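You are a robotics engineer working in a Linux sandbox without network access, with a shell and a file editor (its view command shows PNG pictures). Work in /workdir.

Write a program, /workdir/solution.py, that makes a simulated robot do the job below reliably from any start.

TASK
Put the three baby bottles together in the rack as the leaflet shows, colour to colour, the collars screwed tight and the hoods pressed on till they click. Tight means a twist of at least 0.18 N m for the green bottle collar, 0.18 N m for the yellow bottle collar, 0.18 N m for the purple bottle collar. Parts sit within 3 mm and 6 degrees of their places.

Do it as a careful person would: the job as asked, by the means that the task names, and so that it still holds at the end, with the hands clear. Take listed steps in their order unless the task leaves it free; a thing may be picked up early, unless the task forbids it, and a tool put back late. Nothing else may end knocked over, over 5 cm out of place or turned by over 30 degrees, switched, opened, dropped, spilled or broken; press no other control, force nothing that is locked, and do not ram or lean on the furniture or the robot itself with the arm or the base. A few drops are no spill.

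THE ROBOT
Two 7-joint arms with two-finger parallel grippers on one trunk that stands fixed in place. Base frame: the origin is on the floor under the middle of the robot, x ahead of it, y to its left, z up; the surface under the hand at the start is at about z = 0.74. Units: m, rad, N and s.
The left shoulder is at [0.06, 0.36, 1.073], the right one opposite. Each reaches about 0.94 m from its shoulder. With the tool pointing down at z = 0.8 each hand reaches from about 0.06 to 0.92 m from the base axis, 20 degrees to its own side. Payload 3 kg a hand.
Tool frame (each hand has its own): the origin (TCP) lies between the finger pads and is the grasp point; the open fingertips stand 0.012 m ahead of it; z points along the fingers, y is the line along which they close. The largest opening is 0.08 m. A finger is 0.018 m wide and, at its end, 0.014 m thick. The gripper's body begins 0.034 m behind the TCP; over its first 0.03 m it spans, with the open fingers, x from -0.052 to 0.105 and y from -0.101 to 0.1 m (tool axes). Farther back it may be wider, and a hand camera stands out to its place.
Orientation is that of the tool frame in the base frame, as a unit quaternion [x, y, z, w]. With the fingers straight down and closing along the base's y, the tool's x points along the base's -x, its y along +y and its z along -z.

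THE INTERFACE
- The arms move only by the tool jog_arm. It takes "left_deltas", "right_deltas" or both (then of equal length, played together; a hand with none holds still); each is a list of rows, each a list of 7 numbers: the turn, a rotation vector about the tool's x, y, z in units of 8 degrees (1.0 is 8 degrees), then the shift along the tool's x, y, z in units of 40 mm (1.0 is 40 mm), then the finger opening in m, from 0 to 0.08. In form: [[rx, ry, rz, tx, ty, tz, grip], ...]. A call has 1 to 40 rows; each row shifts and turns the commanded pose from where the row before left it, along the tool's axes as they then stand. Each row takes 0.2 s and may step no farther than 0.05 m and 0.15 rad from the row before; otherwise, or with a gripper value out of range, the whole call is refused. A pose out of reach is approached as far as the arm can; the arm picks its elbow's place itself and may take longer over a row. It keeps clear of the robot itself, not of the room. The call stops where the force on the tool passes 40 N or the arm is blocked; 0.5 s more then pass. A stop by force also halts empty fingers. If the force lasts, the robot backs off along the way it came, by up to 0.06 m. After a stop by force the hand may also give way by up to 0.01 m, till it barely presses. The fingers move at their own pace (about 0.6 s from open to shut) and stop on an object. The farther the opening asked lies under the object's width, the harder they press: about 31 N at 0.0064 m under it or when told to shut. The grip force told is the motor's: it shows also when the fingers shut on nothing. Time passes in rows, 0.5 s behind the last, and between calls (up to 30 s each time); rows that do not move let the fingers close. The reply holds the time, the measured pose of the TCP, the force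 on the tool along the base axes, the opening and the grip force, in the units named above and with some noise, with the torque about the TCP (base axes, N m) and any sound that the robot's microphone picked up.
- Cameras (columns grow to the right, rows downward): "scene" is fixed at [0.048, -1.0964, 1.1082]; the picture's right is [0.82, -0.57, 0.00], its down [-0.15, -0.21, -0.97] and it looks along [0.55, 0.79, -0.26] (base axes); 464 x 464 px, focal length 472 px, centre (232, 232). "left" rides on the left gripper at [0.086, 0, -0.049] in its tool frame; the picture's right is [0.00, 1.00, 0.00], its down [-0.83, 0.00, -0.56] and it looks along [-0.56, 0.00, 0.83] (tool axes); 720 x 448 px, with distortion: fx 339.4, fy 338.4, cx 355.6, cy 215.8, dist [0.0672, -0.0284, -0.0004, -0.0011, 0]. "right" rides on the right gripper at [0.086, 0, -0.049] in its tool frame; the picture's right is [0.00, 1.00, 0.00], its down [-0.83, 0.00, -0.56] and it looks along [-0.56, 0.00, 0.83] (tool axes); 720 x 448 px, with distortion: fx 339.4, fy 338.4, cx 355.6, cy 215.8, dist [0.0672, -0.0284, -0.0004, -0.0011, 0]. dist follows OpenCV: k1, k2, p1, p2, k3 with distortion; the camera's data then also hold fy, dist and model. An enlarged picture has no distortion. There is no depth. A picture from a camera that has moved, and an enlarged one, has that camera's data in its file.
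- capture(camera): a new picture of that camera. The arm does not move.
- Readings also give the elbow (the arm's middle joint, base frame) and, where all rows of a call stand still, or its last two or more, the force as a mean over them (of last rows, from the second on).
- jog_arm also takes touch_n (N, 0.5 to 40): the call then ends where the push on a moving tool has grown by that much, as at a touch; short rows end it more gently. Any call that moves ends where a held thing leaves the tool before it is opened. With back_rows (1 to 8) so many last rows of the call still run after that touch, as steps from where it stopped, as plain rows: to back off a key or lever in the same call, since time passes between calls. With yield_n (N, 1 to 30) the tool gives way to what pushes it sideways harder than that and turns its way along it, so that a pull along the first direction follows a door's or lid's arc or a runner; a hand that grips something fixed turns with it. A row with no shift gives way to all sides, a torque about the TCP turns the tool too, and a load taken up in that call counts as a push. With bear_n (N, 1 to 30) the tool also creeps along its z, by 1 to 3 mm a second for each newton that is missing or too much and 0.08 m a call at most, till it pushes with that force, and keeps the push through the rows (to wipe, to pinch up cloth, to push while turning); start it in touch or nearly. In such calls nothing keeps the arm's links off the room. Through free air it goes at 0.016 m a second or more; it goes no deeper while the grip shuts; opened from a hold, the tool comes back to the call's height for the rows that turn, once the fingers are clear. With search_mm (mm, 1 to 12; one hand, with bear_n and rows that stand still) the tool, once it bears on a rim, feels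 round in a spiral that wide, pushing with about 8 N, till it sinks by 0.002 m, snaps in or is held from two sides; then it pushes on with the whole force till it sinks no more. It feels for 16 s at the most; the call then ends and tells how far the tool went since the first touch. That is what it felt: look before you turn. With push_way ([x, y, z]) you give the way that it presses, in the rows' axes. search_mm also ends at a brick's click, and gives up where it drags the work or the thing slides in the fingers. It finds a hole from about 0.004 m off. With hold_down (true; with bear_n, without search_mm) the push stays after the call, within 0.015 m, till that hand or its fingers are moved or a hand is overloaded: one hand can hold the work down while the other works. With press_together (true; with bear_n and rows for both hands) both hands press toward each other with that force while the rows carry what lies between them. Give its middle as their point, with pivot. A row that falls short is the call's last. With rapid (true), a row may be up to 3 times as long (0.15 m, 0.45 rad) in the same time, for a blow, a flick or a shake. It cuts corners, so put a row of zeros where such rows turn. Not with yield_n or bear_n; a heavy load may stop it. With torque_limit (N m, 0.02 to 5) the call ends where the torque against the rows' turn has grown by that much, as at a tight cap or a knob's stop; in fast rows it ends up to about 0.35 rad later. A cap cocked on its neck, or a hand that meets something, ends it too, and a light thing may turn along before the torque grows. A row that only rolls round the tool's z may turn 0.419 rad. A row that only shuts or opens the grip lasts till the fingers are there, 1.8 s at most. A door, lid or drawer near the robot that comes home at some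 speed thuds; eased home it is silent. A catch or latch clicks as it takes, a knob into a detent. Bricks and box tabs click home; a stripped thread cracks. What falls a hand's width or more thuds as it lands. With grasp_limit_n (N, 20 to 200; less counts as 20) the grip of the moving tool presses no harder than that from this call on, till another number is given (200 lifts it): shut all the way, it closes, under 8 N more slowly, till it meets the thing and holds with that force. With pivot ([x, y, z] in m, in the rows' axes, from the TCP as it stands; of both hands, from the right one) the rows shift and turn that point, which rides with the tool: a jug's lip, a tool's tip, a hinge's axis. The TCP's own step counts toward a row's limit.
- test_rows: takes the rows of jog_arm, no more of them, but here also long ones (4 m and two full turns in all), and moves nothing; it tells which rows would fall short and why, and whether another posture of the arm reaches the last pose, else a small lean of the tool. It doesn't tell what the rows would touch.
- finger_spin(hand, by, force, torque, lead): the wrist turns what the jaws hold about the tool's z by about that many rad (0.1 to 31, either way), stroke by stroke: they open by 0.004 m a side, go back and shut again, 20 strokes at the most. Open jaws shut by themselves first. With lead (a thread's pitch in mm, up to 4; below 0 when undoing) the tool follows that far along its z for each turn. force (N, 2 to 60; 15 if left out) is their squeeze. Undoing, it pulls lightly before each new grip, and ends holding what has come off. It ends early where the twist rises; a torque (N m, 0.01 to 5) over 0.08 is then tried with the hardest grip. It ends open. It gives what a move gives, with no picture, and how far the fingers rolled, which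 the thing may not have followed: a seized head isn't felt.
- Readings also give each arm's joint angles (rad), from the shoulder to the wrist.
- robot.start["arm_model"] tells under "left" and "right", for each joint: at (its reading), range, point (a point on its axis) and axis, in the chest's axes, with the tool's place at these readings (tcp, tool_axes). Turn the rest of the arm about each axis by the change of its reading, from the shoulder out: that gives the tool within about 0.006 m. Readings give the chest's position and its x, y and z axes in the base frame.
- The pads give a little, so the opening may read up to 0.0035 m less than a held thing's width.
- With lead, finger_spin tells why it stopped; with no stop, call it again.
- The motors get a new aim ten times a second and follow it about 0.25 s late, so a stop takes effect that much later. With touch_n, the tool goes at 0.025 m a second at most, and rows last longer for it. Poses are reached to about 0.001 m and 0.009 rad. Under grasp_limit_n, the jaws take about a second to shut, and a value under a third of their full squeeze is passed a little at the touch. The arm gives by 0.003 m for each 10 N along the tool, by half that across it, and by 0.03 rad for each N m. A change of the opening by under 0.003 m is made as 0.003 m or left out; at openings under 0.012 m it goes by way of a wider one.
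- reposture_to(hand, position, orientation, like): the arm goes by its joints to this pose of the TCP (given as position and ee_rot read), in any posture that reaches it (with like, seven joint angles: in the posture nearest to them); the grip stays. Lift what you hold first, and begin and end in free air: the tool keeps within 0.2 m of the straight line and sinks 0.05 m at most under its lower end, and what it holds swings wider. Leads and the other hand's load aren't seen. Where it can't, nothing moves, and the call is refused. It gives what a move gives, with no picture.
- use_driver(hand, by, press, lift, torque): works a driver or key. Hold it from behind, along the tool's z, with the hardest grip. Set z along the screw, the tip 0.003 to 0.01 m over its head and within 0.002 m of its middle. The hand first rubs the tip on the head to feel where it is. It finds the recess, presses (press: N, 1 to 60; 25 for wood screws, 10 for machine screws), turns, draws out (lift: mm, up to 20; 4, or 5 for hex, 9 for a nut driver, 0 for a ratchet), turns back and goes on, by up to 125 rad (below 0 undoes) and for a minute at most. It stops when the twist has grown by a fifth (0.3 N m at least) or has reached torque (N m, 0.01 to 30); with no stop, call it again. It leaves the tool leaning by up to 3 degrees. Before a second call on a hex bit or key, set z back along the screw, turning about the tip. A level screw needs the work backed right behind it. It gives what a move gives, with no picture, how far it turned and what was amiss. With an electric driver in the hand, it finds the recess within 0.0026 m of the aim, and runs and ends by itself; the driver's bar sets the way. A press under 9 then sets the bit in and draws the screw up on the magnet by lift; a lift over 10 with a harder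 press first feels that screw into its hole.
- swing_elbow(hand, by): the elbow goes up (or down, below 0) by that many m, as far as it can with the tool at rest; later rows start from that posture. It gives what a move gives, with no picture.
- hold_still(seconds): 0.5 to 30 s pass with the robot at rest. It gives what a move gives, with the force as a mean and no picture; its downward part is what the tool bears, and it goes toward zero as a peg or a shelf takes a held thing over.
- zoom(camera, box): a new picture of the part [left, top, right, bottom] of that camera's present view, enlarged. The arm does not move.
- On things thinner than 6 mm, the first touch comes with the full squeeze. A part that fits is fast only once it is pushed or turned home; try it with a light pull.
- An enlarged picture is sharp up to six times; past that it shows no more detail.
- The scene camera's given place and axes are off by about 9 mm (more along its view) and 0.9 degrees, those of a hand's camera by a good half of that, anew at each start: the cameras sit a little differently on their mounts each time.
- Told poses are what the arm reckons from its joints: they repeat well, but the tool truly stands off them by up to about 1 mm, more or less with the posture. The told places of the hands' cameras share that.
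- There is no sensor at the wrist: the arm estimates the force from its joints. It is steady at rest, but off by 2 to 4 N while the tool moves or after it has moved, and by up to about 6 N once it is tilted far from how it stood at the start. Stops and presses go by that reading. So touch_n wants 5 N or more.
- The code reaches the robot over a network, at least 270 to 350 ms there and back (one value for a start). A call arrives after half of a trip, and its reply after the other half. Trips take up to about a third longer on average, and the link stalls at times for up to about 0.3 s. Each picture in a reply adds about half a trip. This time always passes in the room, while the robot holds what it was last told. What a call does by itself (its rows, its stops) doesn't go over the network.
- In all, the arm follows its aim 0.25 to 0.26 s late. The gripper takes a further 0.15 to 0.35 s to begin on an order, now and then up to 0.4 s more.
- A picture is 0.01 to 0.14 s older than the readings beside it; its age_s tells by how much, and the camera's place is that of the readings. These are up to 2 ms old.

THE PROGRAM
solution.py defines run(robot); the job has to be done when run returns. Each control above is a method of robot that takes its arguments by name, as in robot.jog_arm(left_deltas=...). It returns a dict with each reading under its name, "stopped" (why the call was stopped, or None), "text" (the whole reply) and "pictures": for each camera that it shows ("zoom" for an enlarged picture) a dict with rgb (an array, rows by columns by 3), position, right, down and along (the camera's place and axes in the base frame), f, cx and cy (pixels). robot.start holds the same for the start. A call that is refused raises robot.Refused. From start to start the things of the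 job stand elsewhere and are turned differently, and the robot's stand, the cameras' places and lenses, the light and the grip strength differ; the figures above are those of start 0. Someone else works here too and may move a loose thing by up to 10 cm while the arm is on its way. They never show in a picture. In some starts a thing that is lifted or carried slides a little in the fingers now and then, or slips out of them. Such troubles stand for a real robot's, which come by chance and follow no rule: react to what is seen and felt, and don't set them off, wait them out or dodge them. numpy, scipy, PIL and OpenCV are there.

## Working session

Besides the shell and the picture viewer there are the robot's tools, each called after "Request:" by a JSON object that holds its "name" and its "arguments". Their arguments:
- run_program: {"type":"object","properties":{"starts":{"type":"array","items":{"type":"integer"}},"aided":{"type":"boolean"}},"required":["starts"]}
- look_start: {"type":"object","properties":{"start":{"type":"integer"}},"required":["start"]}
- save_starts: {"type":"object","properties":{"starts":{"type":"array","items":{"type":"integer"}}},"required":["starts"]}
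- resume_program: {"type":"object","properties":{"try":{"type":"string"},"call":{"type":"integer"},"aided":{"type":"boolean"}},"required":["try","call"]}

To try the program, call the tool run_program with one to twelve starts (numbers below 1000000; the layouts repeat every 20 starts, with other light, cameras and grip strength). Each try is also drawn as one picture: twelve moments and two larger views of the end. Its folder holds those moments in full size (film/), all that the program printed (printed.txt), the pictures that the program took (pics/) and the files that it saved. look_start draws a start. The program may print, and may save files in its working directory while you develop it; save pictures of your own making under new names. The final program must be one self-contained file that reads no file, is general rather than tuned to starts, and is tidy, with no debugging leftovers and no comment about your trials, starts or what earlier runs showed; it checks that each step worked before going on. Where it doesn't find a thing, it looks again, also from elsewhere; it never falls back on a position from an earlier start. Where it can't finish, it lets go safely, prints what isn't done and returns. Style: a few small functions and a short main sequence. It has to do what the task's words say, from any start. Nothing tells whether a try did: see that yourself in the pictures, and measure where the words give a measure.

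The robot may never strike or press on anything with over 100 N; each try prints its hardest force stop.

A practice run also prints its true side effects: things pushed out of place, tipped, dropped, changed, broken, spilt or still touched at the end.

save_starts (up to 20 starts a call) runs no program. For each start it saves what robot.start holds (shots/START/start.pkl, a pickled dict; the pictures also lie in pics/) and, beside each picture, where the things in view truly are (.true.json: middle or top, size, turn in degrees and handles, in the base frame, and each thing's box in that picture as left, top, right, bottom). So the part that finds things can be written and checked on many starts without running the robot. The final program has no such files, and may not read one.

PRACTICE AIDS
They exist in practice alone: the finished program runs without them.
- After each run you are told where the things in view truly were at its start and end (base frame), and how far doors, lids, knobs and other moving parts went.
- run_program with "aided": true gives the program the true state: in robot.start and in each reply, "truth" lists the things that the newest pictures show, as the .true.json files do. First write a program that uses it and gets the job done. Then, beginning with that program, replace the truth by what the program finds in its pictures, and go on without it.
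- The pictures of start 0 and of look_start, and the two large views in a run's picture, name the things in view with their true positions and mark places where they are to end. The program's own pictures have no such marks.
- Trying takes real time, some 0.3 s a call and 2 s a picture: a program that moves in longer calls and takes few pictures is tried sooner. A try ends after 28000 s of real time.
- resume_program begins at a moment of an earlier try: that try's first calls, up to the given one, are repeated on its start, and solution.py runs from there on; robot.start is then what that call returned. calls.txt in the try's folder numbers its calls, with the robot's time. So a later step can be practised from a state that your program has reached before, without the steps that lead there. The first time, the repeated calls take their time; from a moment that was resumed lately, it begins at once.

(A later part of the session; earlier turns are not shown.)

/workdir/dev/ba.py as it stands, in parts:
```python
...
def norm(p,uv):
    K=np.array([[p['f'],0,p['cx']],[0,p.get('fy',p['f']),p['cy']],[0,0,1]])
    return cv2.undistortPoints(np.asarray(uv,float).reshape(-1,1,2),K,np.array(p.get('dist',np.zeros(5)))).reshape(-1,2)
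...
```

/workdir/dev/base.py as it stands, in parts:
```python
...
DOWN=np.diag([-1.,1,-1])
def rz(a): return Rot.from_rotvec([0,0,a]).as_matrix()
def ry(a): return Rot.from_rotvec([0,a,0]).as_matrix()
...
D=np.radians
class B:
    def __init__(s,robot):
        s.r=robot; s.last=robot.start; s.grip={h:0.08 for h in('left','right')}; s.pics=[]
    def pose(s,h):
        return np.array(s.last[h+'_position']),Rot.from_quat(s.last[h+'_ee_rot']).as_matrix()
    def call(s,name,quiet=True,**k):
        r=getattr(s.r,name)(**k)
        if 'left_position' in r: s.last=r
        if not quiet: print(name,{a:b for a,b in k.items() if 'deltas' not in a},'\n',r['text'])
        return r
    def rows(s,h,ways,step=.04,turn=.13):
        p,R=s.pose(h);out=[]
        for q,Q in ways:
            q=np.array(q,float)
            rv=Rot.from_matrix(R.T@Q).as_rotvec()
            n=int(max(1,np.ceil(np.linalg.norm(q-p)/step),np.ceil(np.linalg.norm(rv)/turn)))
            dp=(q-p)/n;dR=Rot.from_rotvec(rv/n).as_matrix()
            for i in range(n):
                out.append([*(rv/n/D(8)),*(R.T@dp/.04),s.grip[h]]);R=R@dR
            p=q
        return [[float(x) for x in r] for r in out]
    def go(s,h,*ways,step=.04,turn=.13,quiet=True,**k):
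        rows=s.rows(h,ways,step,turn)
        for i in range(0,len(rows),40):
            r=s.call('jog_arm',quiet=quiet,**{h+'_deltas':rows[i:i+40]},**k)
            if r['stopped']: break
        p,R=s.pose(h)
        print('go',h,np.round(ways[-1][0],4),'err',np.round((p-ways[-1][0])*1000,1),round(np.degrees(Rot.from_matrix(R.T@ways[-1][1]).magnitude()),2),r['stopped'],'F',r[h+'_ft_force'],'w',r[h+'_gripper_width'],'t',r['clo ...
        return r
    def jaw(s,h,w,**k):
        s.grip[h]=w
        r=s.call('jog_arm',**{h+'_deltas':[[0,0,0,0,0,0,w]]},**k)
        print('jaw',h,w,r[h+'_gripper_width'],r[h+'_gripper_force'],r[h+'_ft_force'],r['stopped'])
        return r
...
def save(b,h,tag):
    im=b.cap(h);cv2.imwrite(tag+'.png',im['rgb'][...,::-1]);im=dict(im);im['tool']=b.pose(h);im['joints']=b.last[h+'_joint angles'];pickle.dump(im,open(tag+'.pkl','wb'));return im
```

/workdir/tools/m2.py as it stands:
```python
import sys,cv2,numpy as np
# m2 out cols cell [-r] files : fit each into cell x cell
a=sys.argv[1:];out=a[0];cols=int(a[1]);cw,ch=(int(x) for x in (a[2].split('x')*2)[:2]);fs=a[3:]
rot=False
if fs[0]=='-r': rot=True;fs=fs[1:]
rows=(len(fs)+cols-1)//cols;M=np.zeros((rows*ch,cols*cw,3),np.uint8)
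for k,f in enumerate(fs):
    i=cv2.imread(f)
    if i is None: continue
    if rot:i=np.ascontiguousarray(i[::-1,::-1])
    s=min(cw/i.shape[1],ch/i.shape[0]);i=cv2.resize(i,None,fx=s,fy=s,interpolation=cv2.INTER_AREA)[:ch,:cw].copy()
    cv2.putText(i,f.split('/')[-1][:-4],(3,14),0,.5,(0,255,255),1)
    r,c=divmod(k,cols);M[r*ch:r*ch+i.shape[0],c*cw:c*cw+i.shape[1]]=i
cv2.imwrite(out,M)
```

View /workdir/view/a.png

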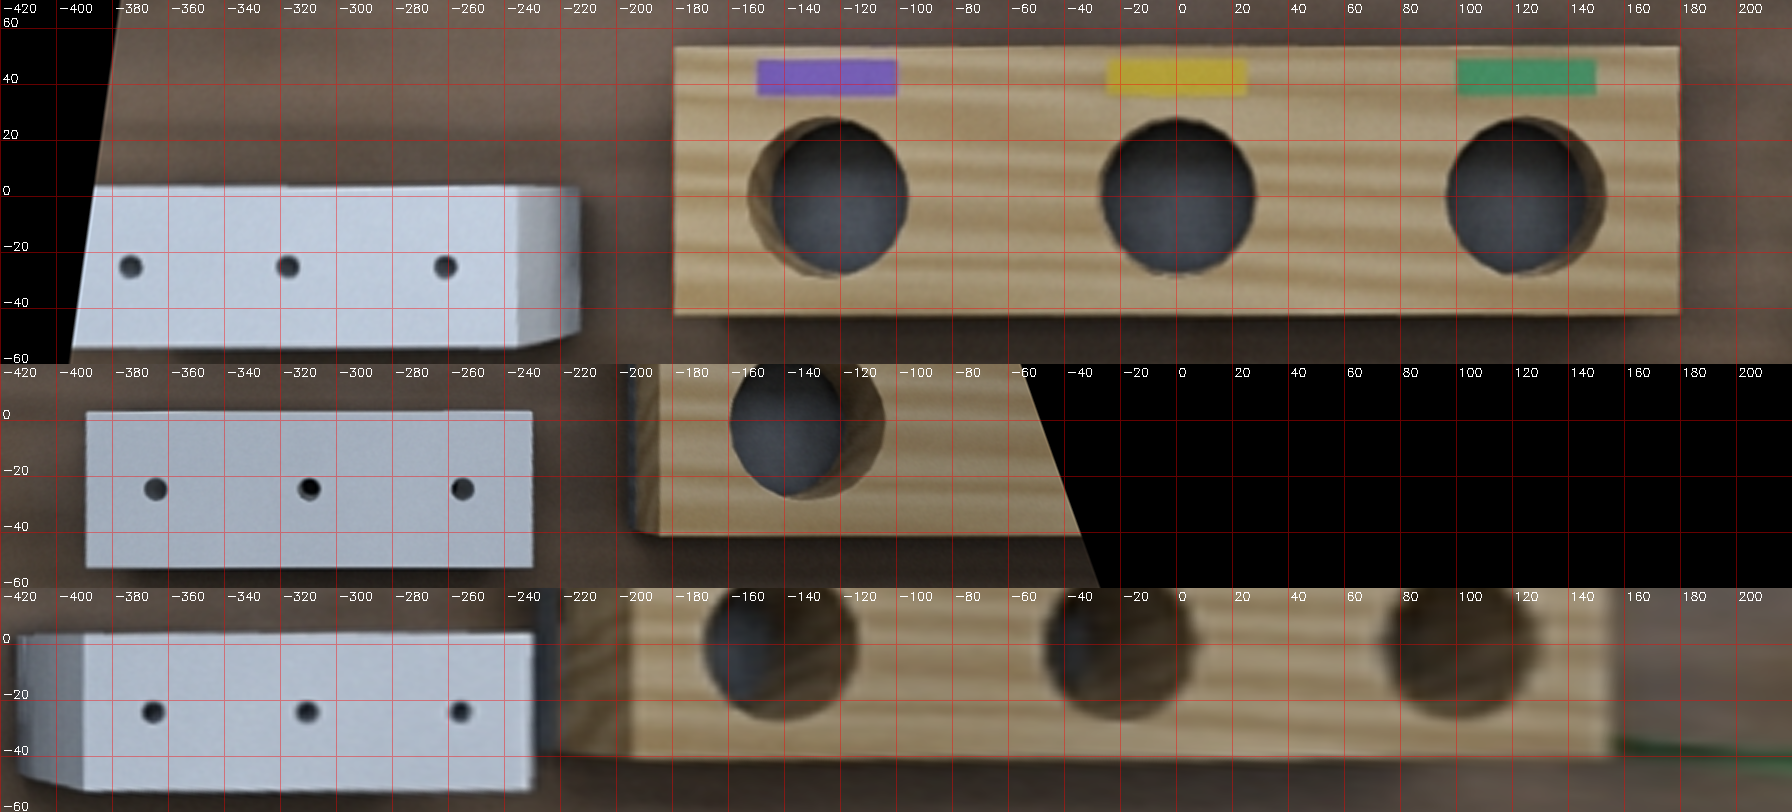

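```bash
cd /workdir
cat >> dev/base.py <<'E'
def fine(b,h,p,R,n=3):
    for i in range(n): b.go(h,(p,R))
def tr(b,h,name):
    r=b.call('capture',camera=h)
    print('  TRUTH',[(t['centre'],t['yaw'],t['tilt']) for t in r.get('truth',[]) if name in t['name']]);return r
def say(r,h):
    print('   >>',[l for l in r['text'].split('\n') if not l.startswith(('left_','right_','chest','clock','left joints','right joints'))],r[h+'_position'],'F',r[h+'_ft_force'],'M',r[h+'_moment'],r[h+'_gripper_width'],r[h+'_gripper_force'],r['clock'])
E
cat > dev/e4.py <<'E'
def run(robot):
    b=B(robot);h='left';up=np.array([0,0,1.])
    b.go('right',([.45,-.55,1.1],DOWN))
    P=np.array([.663,.317,.74]);G=np.array([.59,-.075,.746])
    b.go(h,(P+up*.16,DOWN));fine(b,h,P+up*.16,DOWN);save(b,h,'a_pre')
    b.grip[h]=.06;fine(b,h,P+up*.112,DOWN,2)
    say(b.jaw(h,0.0),h)
    b.go(h,(P+up*.27,DOWN),(G+up*.27,DOWN),(G+up*.145,DOWN));fine(b,h,G+up*.142,DOWN);save(b,h,'b_over')
    say(b.go(h,(G+up*.108,DOWN),step=.004,touch_n=6),h)
    say(b.call('hold_still',seconds=.5),h)
    b.jaw(h,.06);b.go(h,(G+up*.2,DOWN));tr(b,h,'green banded')
    P=np.array([.586,.069,.74]);R=rz(D(-9))@DOWN
    b.grip[h]=.075
    b.go(h,(P+up*.2,R),(P+up*.09,R));save(b,h,'c_pre');fine(b,h,P+up*.053,R,2);say(b.jaw(h,0.0),h)
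    R=rz(D(-90))@DOWN
    b.go(h,(P+up*.2,rz(D(-9))@DOWN),(G+up*.2,R),(G+up*.135,R));fine(b,h,G+up*.132,R);save(b,h,'d_over')
    say(b.go(h,(G+up*.10,R),step=.004,touch_n=6),h)
    b.jaw(h,.07);b.go(h,(G+up*.2,R));tr(b,h,'green');save(b,h,'e_after')
    b.go(h,([.5,.3,1.1],DOWN))
E
cat dev/base.py dev/e4.py > solution.py
```

```text
(no output)
```

Request:
{"name": "run_program", "arguments": {"starts": [0], "aided": true}}

```text
start 0: the program ran to its end; ended at 58 s after 35 calls; force stops 0; side effects: bb bottle green is still touched; picture: runs/006_start0/film.png
truly, at the start (base frame, m): green banded baby bottle middle [0.663, 0.317, 0.799], turned 114.0 degrees; green handle ring middle [0.586, 0.069, 0.765], turned 171.0 degrees; vent straw middle [0.346, -0.535, 0.752], turned -177.0 degrees; bottle teat middle [0.445, -0.115, 0.759], turned 170.0 degrees; yellow banded baby bottle middle [0.787, 0.221, 0.799], turned 149.0 degrees; yellow handle ring middle [0.404, 0.239, 0.765], turned 3.0 degrees; vent straw middle [0.734, -0.488, 0.752], turned 50.0 degrees; bottle teat middle [0.359, -0.359, 0.759], turned -69.0 degrees; purple banded baby bottle middle [0.45, 0.024, 0.799], turned -173.0 degrees; purple handle ring middle [0.41, 0.13, 0.765], turned -25.0 degrees; vent straw middle [0.437, -0.444, 0.752], turned 165.0 degrees; bottle teat middle [0.48, -0.278, 0.759], turned 55.0 degrees; green bottle collar middle [0.358, -0.093, 0.75], turned 122.0 degrees; green bottle hood middle [0.635, -0.678, 0.764], turned 49.0 degrees; yellow bottle collar middle [0.606, 0.181, 0.75], turned 172.0 degrees; yellow bottle hood middle [0.464, -0.561, 0.764], turned 70.0 degrees
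truly, at the end (base frame, m): green banded baby bottle middle [0.501, 0.299, 1.047], turned -156.0 degrees; green handle ring middle [0.603, 0.08, 0.765], turned 157.0 degrees; vent straw middle [0.346, -0.535, 0.752], turned -177.0 degrees; bottle teat middle [0.445, -0.115, 0.759], turned 170.0 degrees; yellow banded baby bottle middle [0.787, 0.221, 0.799], turned 149.0 degrees; yellow handle ring middle [0.404, 0.239, 0.765], turned 3.0 degrees; vent straw middle [0.734, -0.488, 0.752], turned 50.0 degrees; bottle teat middle [0.359, -0.359, 0.759], turned -69.0 degrees; purple banded baby bottle middle [0.45, 0.024, 0.799], turned -173.0 degrees; purple handle ring middle [0.41, 0.13, 0.765], turned -25.0 degrees; vent straw middle [0.437, -0.444, 0.752], turned 165.0 degrees; bottle teat middle [0.48, -0.278, 0.759], turned 55.0 degrees; green bottle collar middle [0.358, -0.093, 0.75], turned 122.0 degrees; green bottle hood middle [0.635, -0.678, 0.764], turned 49.0 degrees; yellow bottle collar middle [0.606, 0.181, 0.75], turned 172.0 degrees; yellow bottle hood middle [0.464, -0.561, 0.764], turned 70.0 degrees
n the tool changed by as much as was asked; the commanded pose now lies on the row's line, as far along as the tool got F [-0.5, 1.7, -1.2] w 0.035 t 24.9 []
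   >> ["stopped in row 9 (left hand): the force on the tool changed by as much as was asked; the commanded pose now lies on the row's line, as far along as the tool got"] [0.5898, -0.075, 0.8603] F [-0.5, 1.7, -1.2] M [-0.14, -0.07, 0.03] 0.035 30.9 24.9
   >> [] [0.5899, -0.075, 0.8603] F [-0.5, 1.6, -1.1] M [-0.15, -0.07, 0.03] 0.035 31.2 26.3
jaw left 0.06 0.06 0.0 [-0.3, 1.6, -1.2] None
go left [ 0.59  -0.075  0.946] err [-0.2  0.7 -0.2] 0.0 None F [-0.1, 0.3, -0.8] w 0.06 t 28.9 []
  TRUTH [([0.59, -0.075, 0.807], 113.0, 0)]
go left [0.586 0.069 0.83 ] err [-0.6 -0.5  0.5] 0.05 None F [0.7, 0.0, -0.3] w 0.075 t 31.7 []
go left [0.586 0.069 0.793] err [0.5 0.2 0. ] 0.05 None F [0.0, 0.4, -0.8] w 0.075 t 33.3 []
go left [0.586 0.069 0.793] err [ 0.3  0.1 -0.5] 0.05 None F [0.0, 0.7, -1.2] w 0.075 t 34.4 []
jaw left 0.0 0.0511 31.1 [-0.5, 0.4, -1.3] None
   >> [] [0.586, 0.0689, 0.7924] F [-0.5, 0.4, -1.3] M [0.04, -0.14, 0.0] 0.0511 31.1 36.5
go left [ 0.59  -0.075  0.881] err [ -4.4 141.9  59.1] 79.9 stopped in row 5 (left hand): the held thing left the tool; the commanded pose is now the measured one F [-1.3, 0.8, -1.4] w 0.0181 t 38.0 []
go left [ 0.59  -0.075  0.878] err [ 0.2  0.2 -0.3] 0.18 None F [-0.5, 0.9, -1.2] w 0.0 t 41.1 []
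go left [ 0.59  -0.075  0.878] err [-0.5 -0.4  1.1] 0.18 None F [1.0, 0.8, -1.3] w 0.0 t 42.2 []
go left [ 0.59  -0.075  0.878] err [ 0.   0.4 -0.4] 0.3 None F [0.1, 2.1, -1.0] w 0.0 t 43.2 []
go left [ 0.59  -0.075  0.846] err [ 0.6  0.1 14. ] 0.3 stopped in row 7 (left hand): the force on the tool changed by as much as was asked; the commanded pose now lies on the row's line, as far along as the tool got F [1.3, 0.8, 0.2] w 0.0 t 46.0 []
   >> ["stopped in row 7 (left hand): the force on the tool changed by as much as was asked; the commanded pose now lies on the row's line, as far along as the tool got"] [0.5906, -0.0749, 0.86] F [1.3, 0.8, 0.2] M [-0.01, 0.13, -0.05] 0.0 17.7 46.0
jaw left 0.07 0.0006 0.1 [0.0, 2.4, 0.8] None
go left [ 0.59  -0.075  0.946] err [ 0.5  1.  -0.4] 0.36 None F [0.3, 2.2, -1.8] w 0.0006 t 53.4 []
  TRUTH [([0.591, -0.075, 0.892], 113.0, 1), ([0.603, 0.08, 0.765], 157.0, 0), ([0.358, -0.093, 0.75], 122.0, 0), ([0.635, -0.678, 0.764], 49.0, 0)]
go left [0.5 0.3 1.1] err [-0.1 -0.4  0.5] 0.34 None F [-0.4, -0.1, -0.6] w 0.0009 t 58.1 []
```

```bash
cd /workdir/runs/006_start0; head -22 printed.txt | cut -c1-220; python3 ../../tools/m2.py ../../view/a.png 3 600x375 -r a_pre.png b_over.png c_pre.png d_over.png e_after.png
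```

```text
go right [ 0.45 -0.55  1.1 ] err [ 1.4  0.1 -0.1] 0.0 None F [-0.7, 2.0, -1.1] w 0.08 t 3.7 []
go left [0.663 0.317 0.9  ] err [-0.2  0.1  0.4] 0.11 None F [0.8, 0.2, 0.1] w 0.08 t 5.7 []
go left [0.663 0.317 0.9  ] err [-0.3  0.1  0.3] 0.0 None F [1.4, 0.7, -0.5] w 0.08 t 6.8 []
go left [0.663 0.317 0.9  ] err [ 1.3  0.3 -1. ] 0.0 None F [0.5, 0.7, -0.5] w 0.08 t 7.8 []
go left [0.663 0.317 0.9  ] err [-0.5  0.1  0.2] 0.0 None F [0.0, 0.5, -1.3] w 0.08 t 8.8 []
go left [0.663 0.317 0.852] err [-0.1  0.2  0.3] 0.0 None F [-1.1, 0.6, -2.3] w 0.06 t 11.0 []
go left [0.663 0.317 0.852] err [0.  0.2 0.5] 0.0 None F [-1.0, 0.6, -2.3] w 0.06 t 12.1 []
jaw left 0.0 0.035 31.4 [0.3, 0.6, 1.2] None
   >> [] [0.6634, 0.3164, 0.8522] F [0.3, 0.6, 1.2] M [-0.05, -0.14, -0.01] 0.035 31.4 14.0
go left [ 0.59  -0.075  0.891] err [-0.1 -0.6  0.3] 0.16 None F [-0.2, 1.3, -0.7] w 0.035 t 18.4 []
go left [ 0.59  -0.075  0.888] err [-0.9  0.8 -0.6] 0.0 None F [-0.6, 1.7, -1.3] w 0.035 t 19.5 []
go left [ 0.59  -0.075  0.888] err [ 0.9 -0.5  0. ] 0.0 None F [-0.2, 1.1, -2.1] w 0.035 t 20.6 []
go left [ 0.59  -0.075  0.888] err [-0.2  0.4  0. ] 0.0 None F [-0.2, 1.7, -1.8] w 0.035 t 21.6 []
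go left [ 0.59  -0.075  0.854] err [-0.2  0.   6.3] 0.0 stopped in row 9 (left hand): the force on the tool changed by as much as was asked; the commanded pose now lies on the row's line, as far along as the tool got F [
   >> ["stopped in row 9 (left hand): the force on the tool changed by as much as was asked; the commanded pose now lies on the row's line, as far along as the tool got"] [0.5898, -0.075, 0.8603] F [-0.5, 1.7, -1.2] M [-
   >> [] [0.5899, -0.075, 0.8603] F [-0.5, 1.6, -1.1] M [-0.15, -0.07, 0.03] 0.035 31.2 26.3
jaw left 0.06 0.06 0.0 [-0.3, 1.6, -1.2] None
go left [ 0.59  -0.075  0.946] err [-0.2  0.7 -0.2] 0.0 None F [-0.1, 0.3, -0.8] w 0.06 t 28.9 []
  TRUTH [([0.59, -0.075, 0.807], 113.0, 0)]
go left [0.586 0.069 0.83 ] err [-0.6 -0.5  0.5] 0.05 None F [0.7, 0.0, -0.3] w 0.075 t 31.7 []
go left [0.586 0.069 0.793] err [0.5 0.2 0. ] 0.05 None F [0.0, 0.4, -0.8] w 0.075 t 33.3 []
go left [0.586 0.069 0.793] err [ 0.3  0.1 -0.5] 0.05 None F [0.0, 0.7, -1.2] w 0.075 t 34.4 []
```

View /workdir/view/a.png

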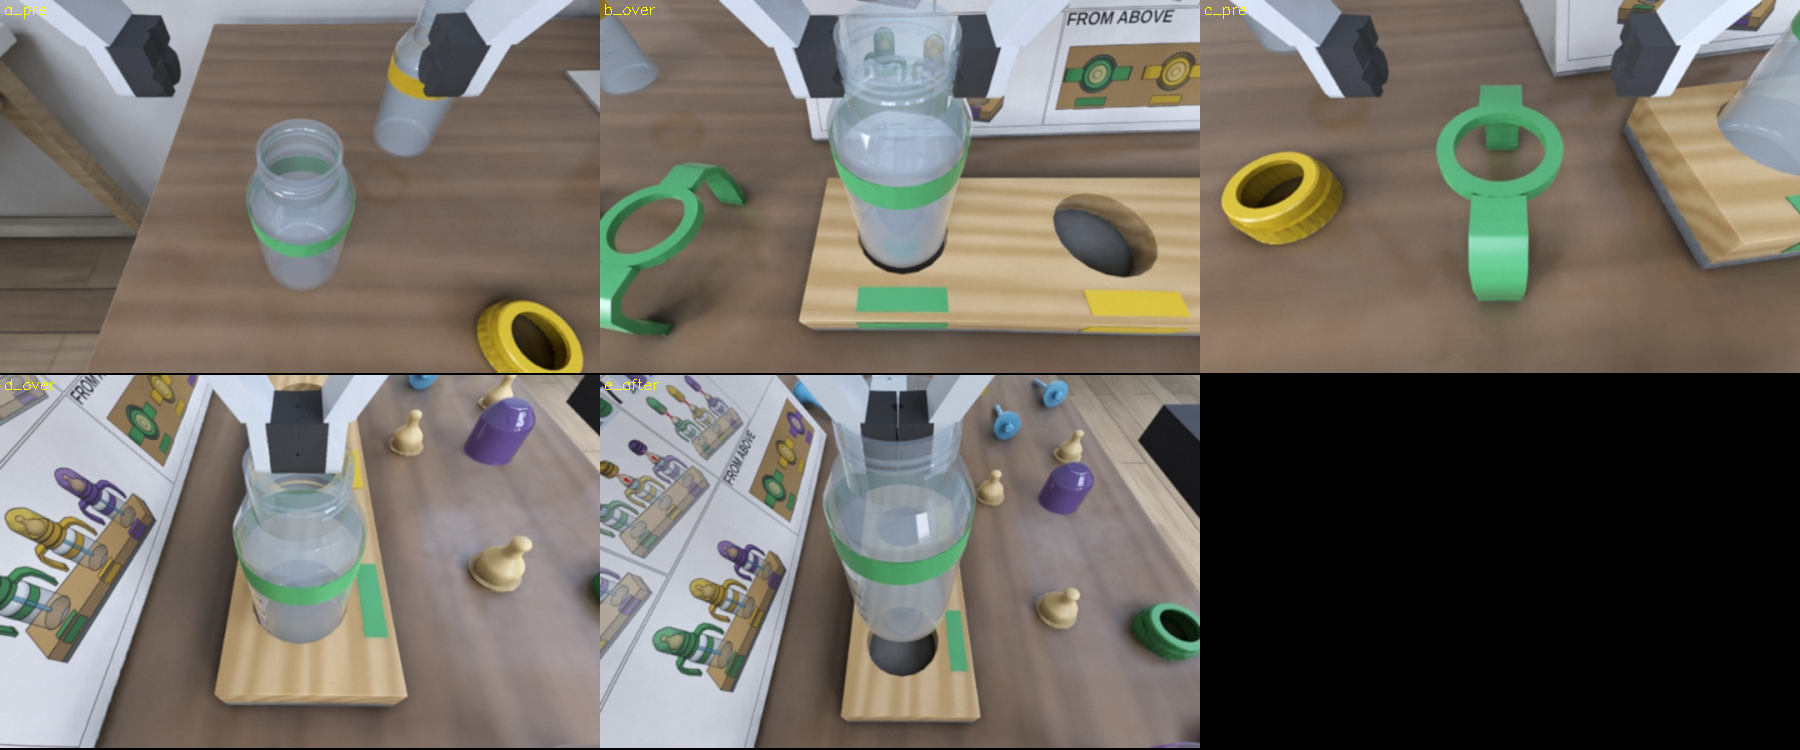

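```bash
cd /workdir; cat > dev/e5.py <<'E'
def run(robot):
    b=B(robot);h='left';up=np.array([0,0,1.])
    def pr(tag,T):
        p,R=b.pose(h);print(tag,np.round((p-T)*1000,1),np.round(np.degrees(Rot.from_matrix(R@DOWN.T).as_rotvec()),2),b.last[h+'_ft_force'],b.last['clock'])
    def jog(rows,**k): return b.call('jog_arm',left_deltas=[[0,0,0,*(float(x) for x in DOWN.T@np.array(d)/.04),.08] for d in rows],**k)
    T=b.pose(h)[0]
    for mv in ([.02,-.037,-.01],[-.02,.01,0]):
        jog([mv]*5);T=T+5*np.array(mv);pr('move',T)
        for i in range(3): b.call('hold_still',seconds=.5);pr(' hold',T)
        for i in range(3): jog([[0,0,0]]);pr(' zero',T)
        for i in range(5): jog([[.0003,0,0]]);T=T+[.0003,0,0];pr(' x+.3',T)
        for i in range(4): jog([[0,.0003,0]]);T=T+[0,.0003,0];pr(' y+.3',T)
        for i in range(3): jog([[0,0,-.002]]*5);T=T+[0,0,-.01];pr(' z-10',T)
        jog([[0,0,.03]]);T=T+[0,0,.03];pr(' z+30',T)
E
cat dev/base.py dev/e5.py > solution.py
```

```text
(no output)
```

Request:
{"name": "run_program", "arguments": {"starts": [0]}}

```text
start 0: the program ran to its end; ended at 52 s after 40 calls; force stops 0; side effects: none; picture: runs/007_start0/film.png
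truly, at the start (base frame, m): green banded baby bottle middle [0.663, 0.317, 0.799], turned 114.0 degrees; green handle ring middle [0.586, 0.069, 0.765], turned 171.0 degrees; vent straw middle [0.346, -0.535, 0.752], turned -177.0 degrees; bottle teat middle [0.445, -0.115, 0.759], turned 170.0 degrees; yellow banded baby bottle middle [0.787, 0.221, 0.799], turned 149.0 degrees; yellow handle ring middle [0.404, 0.239, 0.765], turned 3.0 degrees; vent straw middle [0.734, -0.488, 0.752], turned 50.0 degrees; bottle teat middle [0.359, -0.359, 0.759], turned -69.0 degrees; purple banded baby bottle middle [0.45, 0.024, 0.799], turned -173.0 degrees; purple handle ring middle [0.41, 0.13, 0.765], turned -25.0 degrees; vent straw middle [0.437, -0.444, 0.752], turned 165.0 degrees; bottle teat middle [0.48, -0.278, 0.759], turned 55.0 degrees; green bottle collar middle [0.358, -0.093, 0.75], turned 122.0 degrees; green bottle hood middle [0.635, -0.678, 0.764], turned 49.0 degrees; yellow bottle collar middle [0.606, 0.181, 0.75], turned 172.0 degrees; yellow bottle hood middle [0.464, -0.561, 0.764], turned 70.0 degrees
truly, at the end (base frame, m): green banded baby bottle middle [0.663, 0.317, 0.799], turned 114.0 degrees; green handle ring middle [0.586, 0.069, 0.765], turned 171.0 degrees; vent straw middle [0.346, -0.535, 0.752], turned -177.0 degrees; bottle teat middle [0.445, -0.115, 0.759], turned 170.0 degrees; yellow banded baby bottle middle [0.787, 0.221, 0.799], turned 149.0 degrees; yellow handle ring middle [0.404, 0.239, 0.765], turned 3.0 degrees; vent straw middle [0.734, -0.488, 0.752], turned 50.0 degrees; bottle teat middle [0.359, -0.359, 0.759], turned -69.0 degrees; purple banded baby bottle middle [0.45, 0.024, 0.799], turned -173.0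 degrees; purple handle ring middle [0.41, 0.13, 0.765], turned -25.0 degrees; vent straw middle [0.437, -0.444, 0.752], turned 165.0 degrees; bottle teat middle [0.48, -0.278, 0.759], turned 55.0 degrees; green bottle collar middle [0.358, -0.093, 0.75], turned 122.0 degrees; green bottle hood middle [0.635, -0.678, 0.764], turned 49.0 degrees; yellow bottle collar middle [0.606, 0.181, 0.75], turned 172.0 degrees; yellow bottle hood middle [0.464, -0.561, 0.764], turned 70.0 degrees
move [-0.3  1.3  0.9] [0. 0. 0.] [0.0, 1.6, -0.6] 2.5
 hold [-0.5  1.3  0.8] [0. 0. 0.] [0.0, 1.6, -0.6] 3.8
 hold [-0.5  1.3  0.8] [0. 0. 0.] [0.0, 1.6, -0.6] 5.2
 hold [-0.5  1.3  0.8] [0. 0. 0.] [0.0, 1.6, -0.6] 6.6
 zero [ 0.2  0.7 -0.4] [0. 0. 0.] [-0.4, 1.6, -0.7] 8.4
 zero [ 0.3  0.7 -0.3] [0. 0. 0.] [-0.3, 1.6, -0.8] 9.4
 zero [ 0.3  0.7 -0.3] [0. 0. 0.] [-0.3, 1.7, -0.8] 10.5
 x+.3 [ 0.   0.7 -0.3] [0. 0. 0.] [-0.3, 1.7, -0.7] 11.6
 x+.3 [-0.3  0.7 -0.3] [0. 0. 0.] [-0.2, 1.7, -0.8] 12.6
 x+.3 [ 0.3 -0.3 -0.3] [0. 0. 0.] [-0.1, 1.1, -0.6] 13.6
 x+.3 [ 0.  -0.3 -0.3] [0. 0. 0.] [-0.1, 1.1, -0.5] 14.6
 x+.3 [-0.3 -0.3 -0.3] [0. 0. 0.] [0.0, 1.1, -0.5] 15.7
 y+.3 [-0.3 -0.6 -0.3] [0. 0. 0.] [0.0, 1.0, -0.5] 16.7
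 y+.3 [ 0.   0.3 -0.3] [0. 0. 0.] [-0.2, 0.9, -0.6] 17.9
 y+.3 [ 0.   0.  -0.2] [0. 0. 0.] [-0.1, 0.9, -0.6] 18.9
 y+.3 [ 0.  -0.3 -0.2] [0. 0. 0.] [-0.1, 0.9, -0.6] 20.0
 z-10 [ 0.2 -0.2  0.2] [0. 0. 0.] [0.7, 0.0, 0.1] 21.8
 z-10 [-0.3  0.1  0.2] [0. 0. 0.] [-0.7, 1.0, -0.6] 23.7
 z-10 [-0.1 -0.2  0.5] [0. 0. 0.] [0.2, 1.1, -0.7] 25.5
 z+30 [-0.1 -0.1 -0.1] [0. 0. 0.] [0.6, 1.7, -0.7] 26.6
move [0.5 0.4 0.2] [-0.11 -0.11  0.  ] [0.9, 0.4, -1.2] 28.4
 hold [0.8 0.1 0.3] [0. 0. 0.] [1.0, 0.2, -0.8] 29.8
 hold [0.8 0.1 0.4] [0. 0. 0.] [1.0, 0.2, -0.9] 31.2
 hold [0.8 0.1 0.4] [0. 0. 0.] [1.1, 0.2, -1.0] 32.6
 zero [0.8 0.1 0.4] [0. 0. 0.] [1.0, 0.2, -0.9] 33.7
 zero [0.8 0.1 0.4] [0. 0. 0.] [1.1, 0.2, -0.9] 34.7
 zero [0.8 0.1 0.4] [0. 0. 0.] [1.0, 0.2, -0.9] 35.8
 x+.3 [0.5 0.1 0.4] [0. 0. 0.] [1.0, 0.2, -0.9] 36.8
 x+.3 [0.2 0.1 0.4] [0. 0. 0.] [0.9, 0.1, -0.9] 37.9
 x+.3 [-0.1  0.1  0.4] [0. 0. 0.] [1.0, 0.1, -0.8] 38.9
 x+.3 [-0.4  0.1  0.4] [0. 0. 0.] [1.0, 0.1, -0.9] 40.0
 x+.3 [ 0.  -0.4  0.1] [0. 0. 0.] [-0.3, 0.1, -1.1] 41.0
 y+.3 [0.6 0.2 0. ] [0. 0. 0.] [0.0, 0.9, -1.5] 42.0
 y+.3 [ 0.6 -0.1 -0.1] [0. 0. 0.] [-0.1, 1.0, -1.5] 43.1
 y+.3 [-0.4  0.1  0. ] [0. 0. 0.] [-0.2, 0.1, -1.6] 44.2
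 y+.3 [-0.4 -0.2 -0.1] [0. 0. 0.] [-0.1, 0.2, -1.6] 45.3
 z-10 [-0.1  0.  -0.4] [0. 0. 0.] [0.5, 1.7, 0.3] 47.1
 z-10 [-0.4  0.1 -0.3] [0. 0. 0.] [-0.2, 1.1, 0.0] 49.0
 z-10 [ 0.1  0.  -0.3] [0. 0. 0.] [-0.9, 1.7, -0.8] 50.8
 z+30 [ 0.1  0.4 -0.6] [0. 0. 0.] [-0.8, 1.2, -0.1] 51.8
```

```bash
cd /workdir; cat $(ls -d runs/*/ | tail -1)printed.txt | head -24
```

```text
move [-0.3  1.3  0.9] [0. 0. 0.] [0.0, 1.6, -0.6] 2.5
 hold [-0.5  1.3  0.8] [0. 0. 0.] [0.0, 1.6, -0.6] 3.8
 hold [-0.5  1.3  0.8] [0. 0. 0.] [0.0, 1.6, -0.6] 5.2
 hold [-0.5  1.3  0.8] [0. 0. 0.] [0.0, 1.6, -0.6] 6.6
 zero [ 0.2  0.7 -0.4] [0. 0. 0.] [-0.4, 1.6, -0.7] 8.4
 zero [ 0.3  0.7 -0.3] [0. 0. 0.] [-0.3, 1.6, -0.8] 9.4
 zero [ 0.3  0.7 -0.3] [0. 0. 0.] [-0.3, 1.7, -0.8] 10.5
 x+.3 [ 0.   0.7 -0.3] [0. 0. 0.] [-0.3, 1.7, -0.7] 11.6
 x+.3 [-0.3  0.7 -0.3] [0. 0. 0.] [-0.2, 1.7, -0.8] 12.6
 x+.3 [ 0.3 -0.3 -0.3] [0. 0. 0.] [-0.1, 1.1, -0.6] 13.6
 x+.3 [ 0.  -0.3 -0.3] [0. 0. 0.] [-0.1, 1.1, -0.5] 14.6
 x+.3 [-0.3 -0.3 -0.3] [0. 0. 0.] [0.0, 1.1, -0.5] 15.7
 y+.3 [-0.3 -0.6 -0.3] [0. 0. 0.] [0.0, 1.0, -0.5] 16.7
 y+.3 [ 0.   0.3 -0.3] [0. 0. 0.] [-0.2, 0.9, -0.6] 17.9
 y+.3 [ 0.   0.  -0.2] [0. 0. 0.] [-0.1, 0.9, -0.6] 18.9
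 y+.3 [ 0.  -0.3 -0.2] [0. 0. 0.] [-0.1, 0.9, -0.6] 20.0
 z-10 [ 0.2 -0.2  0.2] [0. 0. 0.] [0.7, 0.0, 0.1] 21.8
 z-10 [-0.3  0.1  0.2] [0. 0. 0.] [-0.7, 1.0, -0.6] 23.7
 z-10 [-0.1 -0.2  0.5] [0. 0. 0.] [0.2, 1.1, -0.7] 25.5
 z+30 [-0.1 -0.1 -0.1] [0. 0. 0.] [0.6, 1.7, -0.7] 26.6
move [0.5 0.4 0.2] [-0.11 -0.11  0.  ] [0.9, 0.4, -1.2] 28.4
 hold [0.8 0.1 0.3] [0. 0. 0.] [1.0, 0.2, -0.8] 29.8
 hold [0.8 0.1 0.4] [0. 0. 0.] [1.0, 0.2, -0.9] 31.2
 hold [0.8 0.1 0.4] [0. 0. 0.] [1.1, 0.2, -1.0] 32.6
```

```bash
cd /workdir
python3 - <<'E'
s=open('/workdir/dev/base.py').read()
s=s.replace("s.pics=[]","s.cmd={h:s.pose(h) for h in('left','right')}")
s=s.replace("p,R=s.pose(h);out=[]","p,R=s.cmd[h];out=[]")
s=s.replace("""            if r['stopped']: break
        p,R=s.pose(h)
""","""            if r['stopped']: break
        p,R=s.pose(h)
        s.cmd[h]=(p,R) if r['stopped'] or 'bear_n' in k or np.linalg.norm(p-ways[-1][0])>.004 else (np.array(ways[-1][0]),ways[-1][1])
        if r['stopped'] and 'left the tool' in r['stopped']: print(r['stopped']);tr(s,h,'');raise SystemExit
""")
s=s.replace("round(np.degrees(Rot.from_matrix(R.T@ways[-1][1]).magnitude()),2),r['stopped'],","round(np.degrees(Rot.from_matrix(R.T@ways[-1][1]).magnitude()),2),str(r['stopped'])[:60],").replace(",list(r['pictures']))",")")
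s=s.replace("print('go',h,","if r['stopped'] or np.linalg.norm(p-ways[-1][0])>.002: print('go',h,")
s+='''
def sync(b,h): b.cmd[h]=b.pose(h)
def still(b,h,n=2,**k):
    r=b.call('jog_arm',**{h+'_deltas':[[0,0,0,0,0,0,b.grip[h]]]*n},**k);sync(b,h);say(r,h);return r
'''
open('/workdir/dev/base.py','w').write(s)
E
cat > dev/e4.py <<'E'
def run(robot):
    b=B(robot);h='left';up=np.array([0,0,1.])
    b.go('right',([.45,-.55,1.1],DOWN))
    P=np.array([.663,.317,.74]);G=np.array([.59,-.075,.748])
    b.go(h,(P+up*.16,DOWN))
    b.grip[h]=.06;b.go(h,(P+up*.112,DOWN),step=.01)
    b.jaw(h,0.0)
    b.go(h,(P+up*.27,DOWN),(G+up*.27,DOWN),(G+up*.145,DOWN))
    b.go(h,(G+up*.108,DOWN),step=.004,touch_n=6)
    b.jaw(h,.06);b.go(h,(G+up*.2,DOWN));tr(b,h,'green banded')
    P=np.array([.586,.069,.74]);R=rz(D(-9))@DOWN
    b.grip[h]=.075
    b.go(h,(P+up*.2,R),(P+up*.09,R));b.go(h,(P+up*.050,R),step=.01);b.jaw(h,0.0)
    R=rz(D(-90))@DOWN
    b.go(h,(P+up*.2,rz(D(-9))@DOWN),(G+up*.2,R),(G+up*.135,R));save(b,h,'d_over')
    b.go(h,(G+up*.10,R),step=.004,touch_n=6)
    b.jaw(h,.07);b.go(h,(G+up*.2,R));tr(b,h,'green');save(b,h,'e_after')
    b.go(h,([.5,.3,1.1],DOWN))
    h='right'
    S=np.array([.437,-.444,.7518]);y=D(165+90);t=D(80);ax=np.array([np.cos(y)*np.sin(t),np.sin(y)*np.sin(t),-np.cos(t)])
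    al=D(45);R=rz(y+np.pi)@ry(t-al)@DOWN
    print(R,ax)
    tcp=S+ax*(-.038-.001-.021*np.cos(al))
    b.grip[h]=.03
    b.go(h,(tcp+up*.2,R),(tcp+up*.04,R));save(b,h,'f_pre');b.go(h,(tcp,R),step=.005,touch_n=6);save(b,h,'g_at');b.jaw(h,0)
    b.go(h,(tcp+up*.05,R),step=.01);save(b,h,'h_held');tr(b,h,'straw')
    R2=ry(-al)@DOWN;T=G+up*(.120+.001+.021*np.cos(al))
    b.go(h,(tcp+up*.25,R),(T+up*.11,R2),(T+up*.05,R2));save(b,h,'i_over');tr(b,h,'straw')
    b.go(h,(T-up*.004,R2),step=.004,touch_n=6);save(b,h,'j_in');b.jaw(h,.03);b.go(h,(T+up*.05,R2));tr(b,h,'straw');save(b,h,'k_done')
    P=np.array([.445,-.115,.74]);b.grip[h]=.05
    b.go(h,(P+up*.25,DOWN),(P+up*.07,DOWN));b.go(h,(P+up*.016,DOWN),step=.01);b.jaw(h,0,grasp_limit_n=20);save(b,h,'l_teat')
    b.go(h,(P+up*.2,DOWN),(G+up*.2,DOWN),(G+up*.16,DOWN));save(b,h,'m_over')
    b.go(h,(G+up*.13,DOWN),step=.003,touch_n=5);b.jaw(h,.05);b.go(h,(G+up*.2,DOWN));tr(b,h,'teat');save(b,h,'n_done')
    P=np.array([.358,-.093,.74]);b.grip[h]=.06
    b.go(h,(P+up*.25,DOWN),(P+up*.07,DOWN));b.go(h,(P+up*.022,DOWN),step=.01);b.jaw(h,0,grasp_limit_n=200);save(b,h,'o_collar')
    b.go(h,(P+up*.21,DOWN),(G+up*.21,DOWN),(G+up*.17,DOWN));save(b,h,'p_over')
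    b.go(h,(G+up*.12,DOWN),step=.003,touch_n=6);tr(b,h,'green');save(b,h,'q_on')
E
cat dev/base.py dev/e4.py > solution.py
```

```text
(no output)
```

Request:
{"name": "run_program", "arguments": {"starts": [0], "aided": true}}

```text
start 0: the program ran to its end; ended at 105 s after 57 calls; force stops 0; side effects: bb collar green is still touched; picture: runs/008_start0/film.png
truly, at the start (base frame, m): green banded baby bottle middle [0.663, 0.317, 0.799], turned 114.0 degrees; green handle ring middle [0.586, 0.069, 0.765], turned 171.0 degrees; vent straw middle [0.346, -0.535, 0.752], turned -177.0 degrees; bottle teat middle [0.445, -0.115, 0.759], turned 170.0 degrees; yellow banded baby bottle middle [0.787, 0.221, 0.799], turned 149.0 degrees; yellow handle ring middle [0.404, 0.239, 0.765], turned 3.0 degrees; vent straw middle [0.734, -0.488, 0.752], turned 50.0 degrees; bottle teat middle [0.359, -0.359, 0.759], turned -69.0 degrees; purple banded baby bottle middle [0.45, 0.024, 0.799], turned -173.0 degrees; purple handle ring middle [0.41, 0.13, 0.765], turned -25.0 degrees; vent straw middle [0.437, -0.444, 0.752], turned 165.0 degrees; bottle teat middle [0.48, -0.278, 0.759], turned 55.0 degrees; green bottle collar middle [0.358, -0.093, 0.75], turned 122.0 degrees; green bottle hood middle [0.635, -0.678, 0.764], turned 49.0 degrees; yellow bottle collar middle [0.606, 0.181, 0.75], turned 172.0 degrees; yellow bottle hood middle [0.464, -0.561, 0.764], turned 70.0 degrees
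truly, at the end (base frame, m): green banded baby bottle middle [0.59, -0.075, 0.807], turned 113.0 degrees; green handle ring middle [0.59, -0.075, 0.827], turned 87.0 degrees; vent straw middle [0.346, -0.535, 0.752], turned -177.0 degrees; bottle teat middle [0.592, -0.077, 0.887], turned 174.0 degrees; yellow banded baby bottle middle [0.787, 0.221, 0.799], turned 149.0 degrees; yellow handle ring middle [0.404, 0.239, 0.765], turned 3.0 degrees; vent straw middle [0.734, -0.488, 0.752], turned 50.0 degrees; bottle teat middle [0.359, -0.359, 0.759], turned -69.0 degrees; purple banded baby bottle middle [0.45, 0.024, 0.799], turned -173.0 degrees; purple handle ring middle [0.41, 0.13, 0.765], turned -25.0 degrees; vent straw middle [0.446, -0.451, 0.752], turned 162.0 degrees; bottle teat middle [0.48, -0.278, 0.759], turned 55.0 degrees; green bottle collar middle [0.591, -0.075, 0.869], turned 122.0 degrees; green bottle hood middle [0.635, -0.678, 0.764], turned 49.0 degrees; yellow bottle collar middle [0.606, 0.181, 0.75], turned 172.0 degrees; yellow bottle hood middle [0.464, -0.561, 0.764], turned 70.0 degrees
jaw left 0.0 0.035 31.2 [-0.4, 0.3, 0.2] None
go left [ 0.59  -0.075  0.856] err [-0.3 -0.1  4.4] 0.0 stopped in row 10 (left hand): the force on the tool changed F [-0.3, 1.2, 0.7] w 0.035 t 17.1
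jaw left 0.06 0.06 0.1 [-0.2, 0.3, 0.1] None
  TRUTH [([0.59, -0.075, 0.807], 114.0, 0)]
jaw left 0.0 0.0511 30.2 [-1.1, 0.4, -0.1] None
go left [ 0.59  -0.075  0.848] err [ 0.5 -0.7  4.8] 0.36 stopped in row 9 (left hand): the force on the tool changed  F [-0.2, -0.4, -0.2] w 0.0511 t 34.5
jaw left 0.07 0.0701 0.1 [-0.8, -0.7, -0.2] None
  TRUTH [([0.59, -0.075, 0.807], 113.0, 0), ([0.59, -0.074, 0.827], 90.0, 0), ([0.358, -0.093, 0.75], 122.0, 0), ([0.635, -0.678, 0.764], 49.0, 0)]
go left [0.5 0.3 1.1] err [2.7 1.4 0.3] 0.28 None F [0.2, 0.4, -1.1] w 0.0701 t 42.3
[[-0.21201215 -0.96592583 -0.14845251]
 [-0.79124012  0.25881905 -0.55403229]
 [ 0.57357644  0.         -0.81915204]] [-0.254887   -0.95125124 -0.17364818]
go right [ 0.4507 -0.3928  0.7612] err [-0.  -0.6 12.3] 0.25 stopped in row 8 (right hand): the force on the tool changed F [1.3, -0.3, 0.2] w 0.0302 t 50.0
jaw right 0 0.0 22.3 [1.3, -0.3, 0.1] None
  TRUTH [([0.346, -0.535, 0.752], -177.0, 80), ([0.734, -0.488, 0.752], 50.0, 80), ([0.446, -0.451, 0.752], 162.0, 80)]
  TRUTH [([0.346, -0.535, 0.752], -177.0, 80), ([0.734, -0.488, 0.752], 50.0, 80), ([0.446, -0.451, 0.752], 162.0, 80)]
jaw right 0.03 0.03 0.3 [1.3, 1.6, 1.1] None
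  TRUTH [([0.346, -0.535, 0.752], -177.0, 80), ([0.734, -0.488, 0.752], 50.0, 80), ([0.446, -0.451, 0.752], 162.0, 80)]
jaw right 0 0.0207 14.7 [0.3, 1.0, 0.0] None
go right [ 0.59  -0.075  0.878] err [-1.1  0.4  3.9] 0.47 stopped in row 11 (right hand): the force on the tool change F [0.7, -1.0, -0.6] w 0.0203 t 84.3
jaw right 0.05 0.0503 0.1 [0.1, -0.9, -0.7] None
  TRUTH [([0.591, -0.075, 0.885], 174.0, 0), ([0.359, -0.359, 0.759], -69.0, 0), ([0.48, -0.278, 0.759], 55.0, 0)]
jaw right 0 0.0467 30.9 [-0.2, 1.3, -1.1] None
go right [ 0.59  -0.075  0.868] err [-0.2 -0.1 12.8] 0.4 stopped in row 15 (right hand): the force on the tool change F [0.0, 0.3, -0.8] w 0.0467 t 103.9
  TRUTH [([0.59, -0.075, 0.807], 113.0, 0), ([0.59, -0.075, 0.827], 87.0, 0), ([0.591, -0.075, 0.869], 122.0, 0), ([0.635, -0.678, 0.764], 49.0, 0)]
```

```bash
cd /workdir/runs/008_start0; python3 ../../tools/m2.py ../../view/a.png 3 560x350 -r d_over.png f_pre.png g_at.png l_teat.png n_done.png o_collar.png p_over.png q_on.png; grep -n "" calls.txt | tail -42 | awk '{printf "%s ",$0}'
```

```text
16:16 36.0 s jog_arm 17:17 37.5 s jog_arm 18:18 37.9 s capture 19:19 38.4 s capture 20:20 42.3 s jog_arm 21:21 47.0 s jog_arm 22:22 47.3 s capture 23:23 50.0 s jog_arm 24:24 50.4 s capture 25:25 52.0 s jog_arm 26:26 53.7 s jog_arm 27:27 54.0 s capture 28:28 54.5 s capture 29:29 59.9 s jog_arm 30:30 60.3 s capture 31:31 60.8 s capture 32:32 64.7 s jog_arm 33:33 65.1 s capture 34:34 66.8 s jog_arm 35:35 68.0 s jog_arm 36:36 68.3 s capture 37:37 68.8 s capture 38:38 72.2 s jog_arm 39:39 74.4 s jog_arm 40:40 76.9 s jog_arm 41:41 77.2 s capture 42:42 80.5 s jog_arm 43:43 80.9 s capture 44:44 84.3 s jog_arm 45:45 85.8 s jog_arm 46:46 87.0 s jog_arm 47:47 87.4 s capture 48:48 87.9 s capture 49:49 91.4 s jog_arm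 50:50 93.2 s jog_arm 51:51 95.3 s jog_arm 52:52 95.6 s capture 53:53 99.7 s jog_arm 54:54 100.0 s capture 55:55 103.9 s jog_arm 56:56 104.3 s capture 57:57 104.7 s capture 
```

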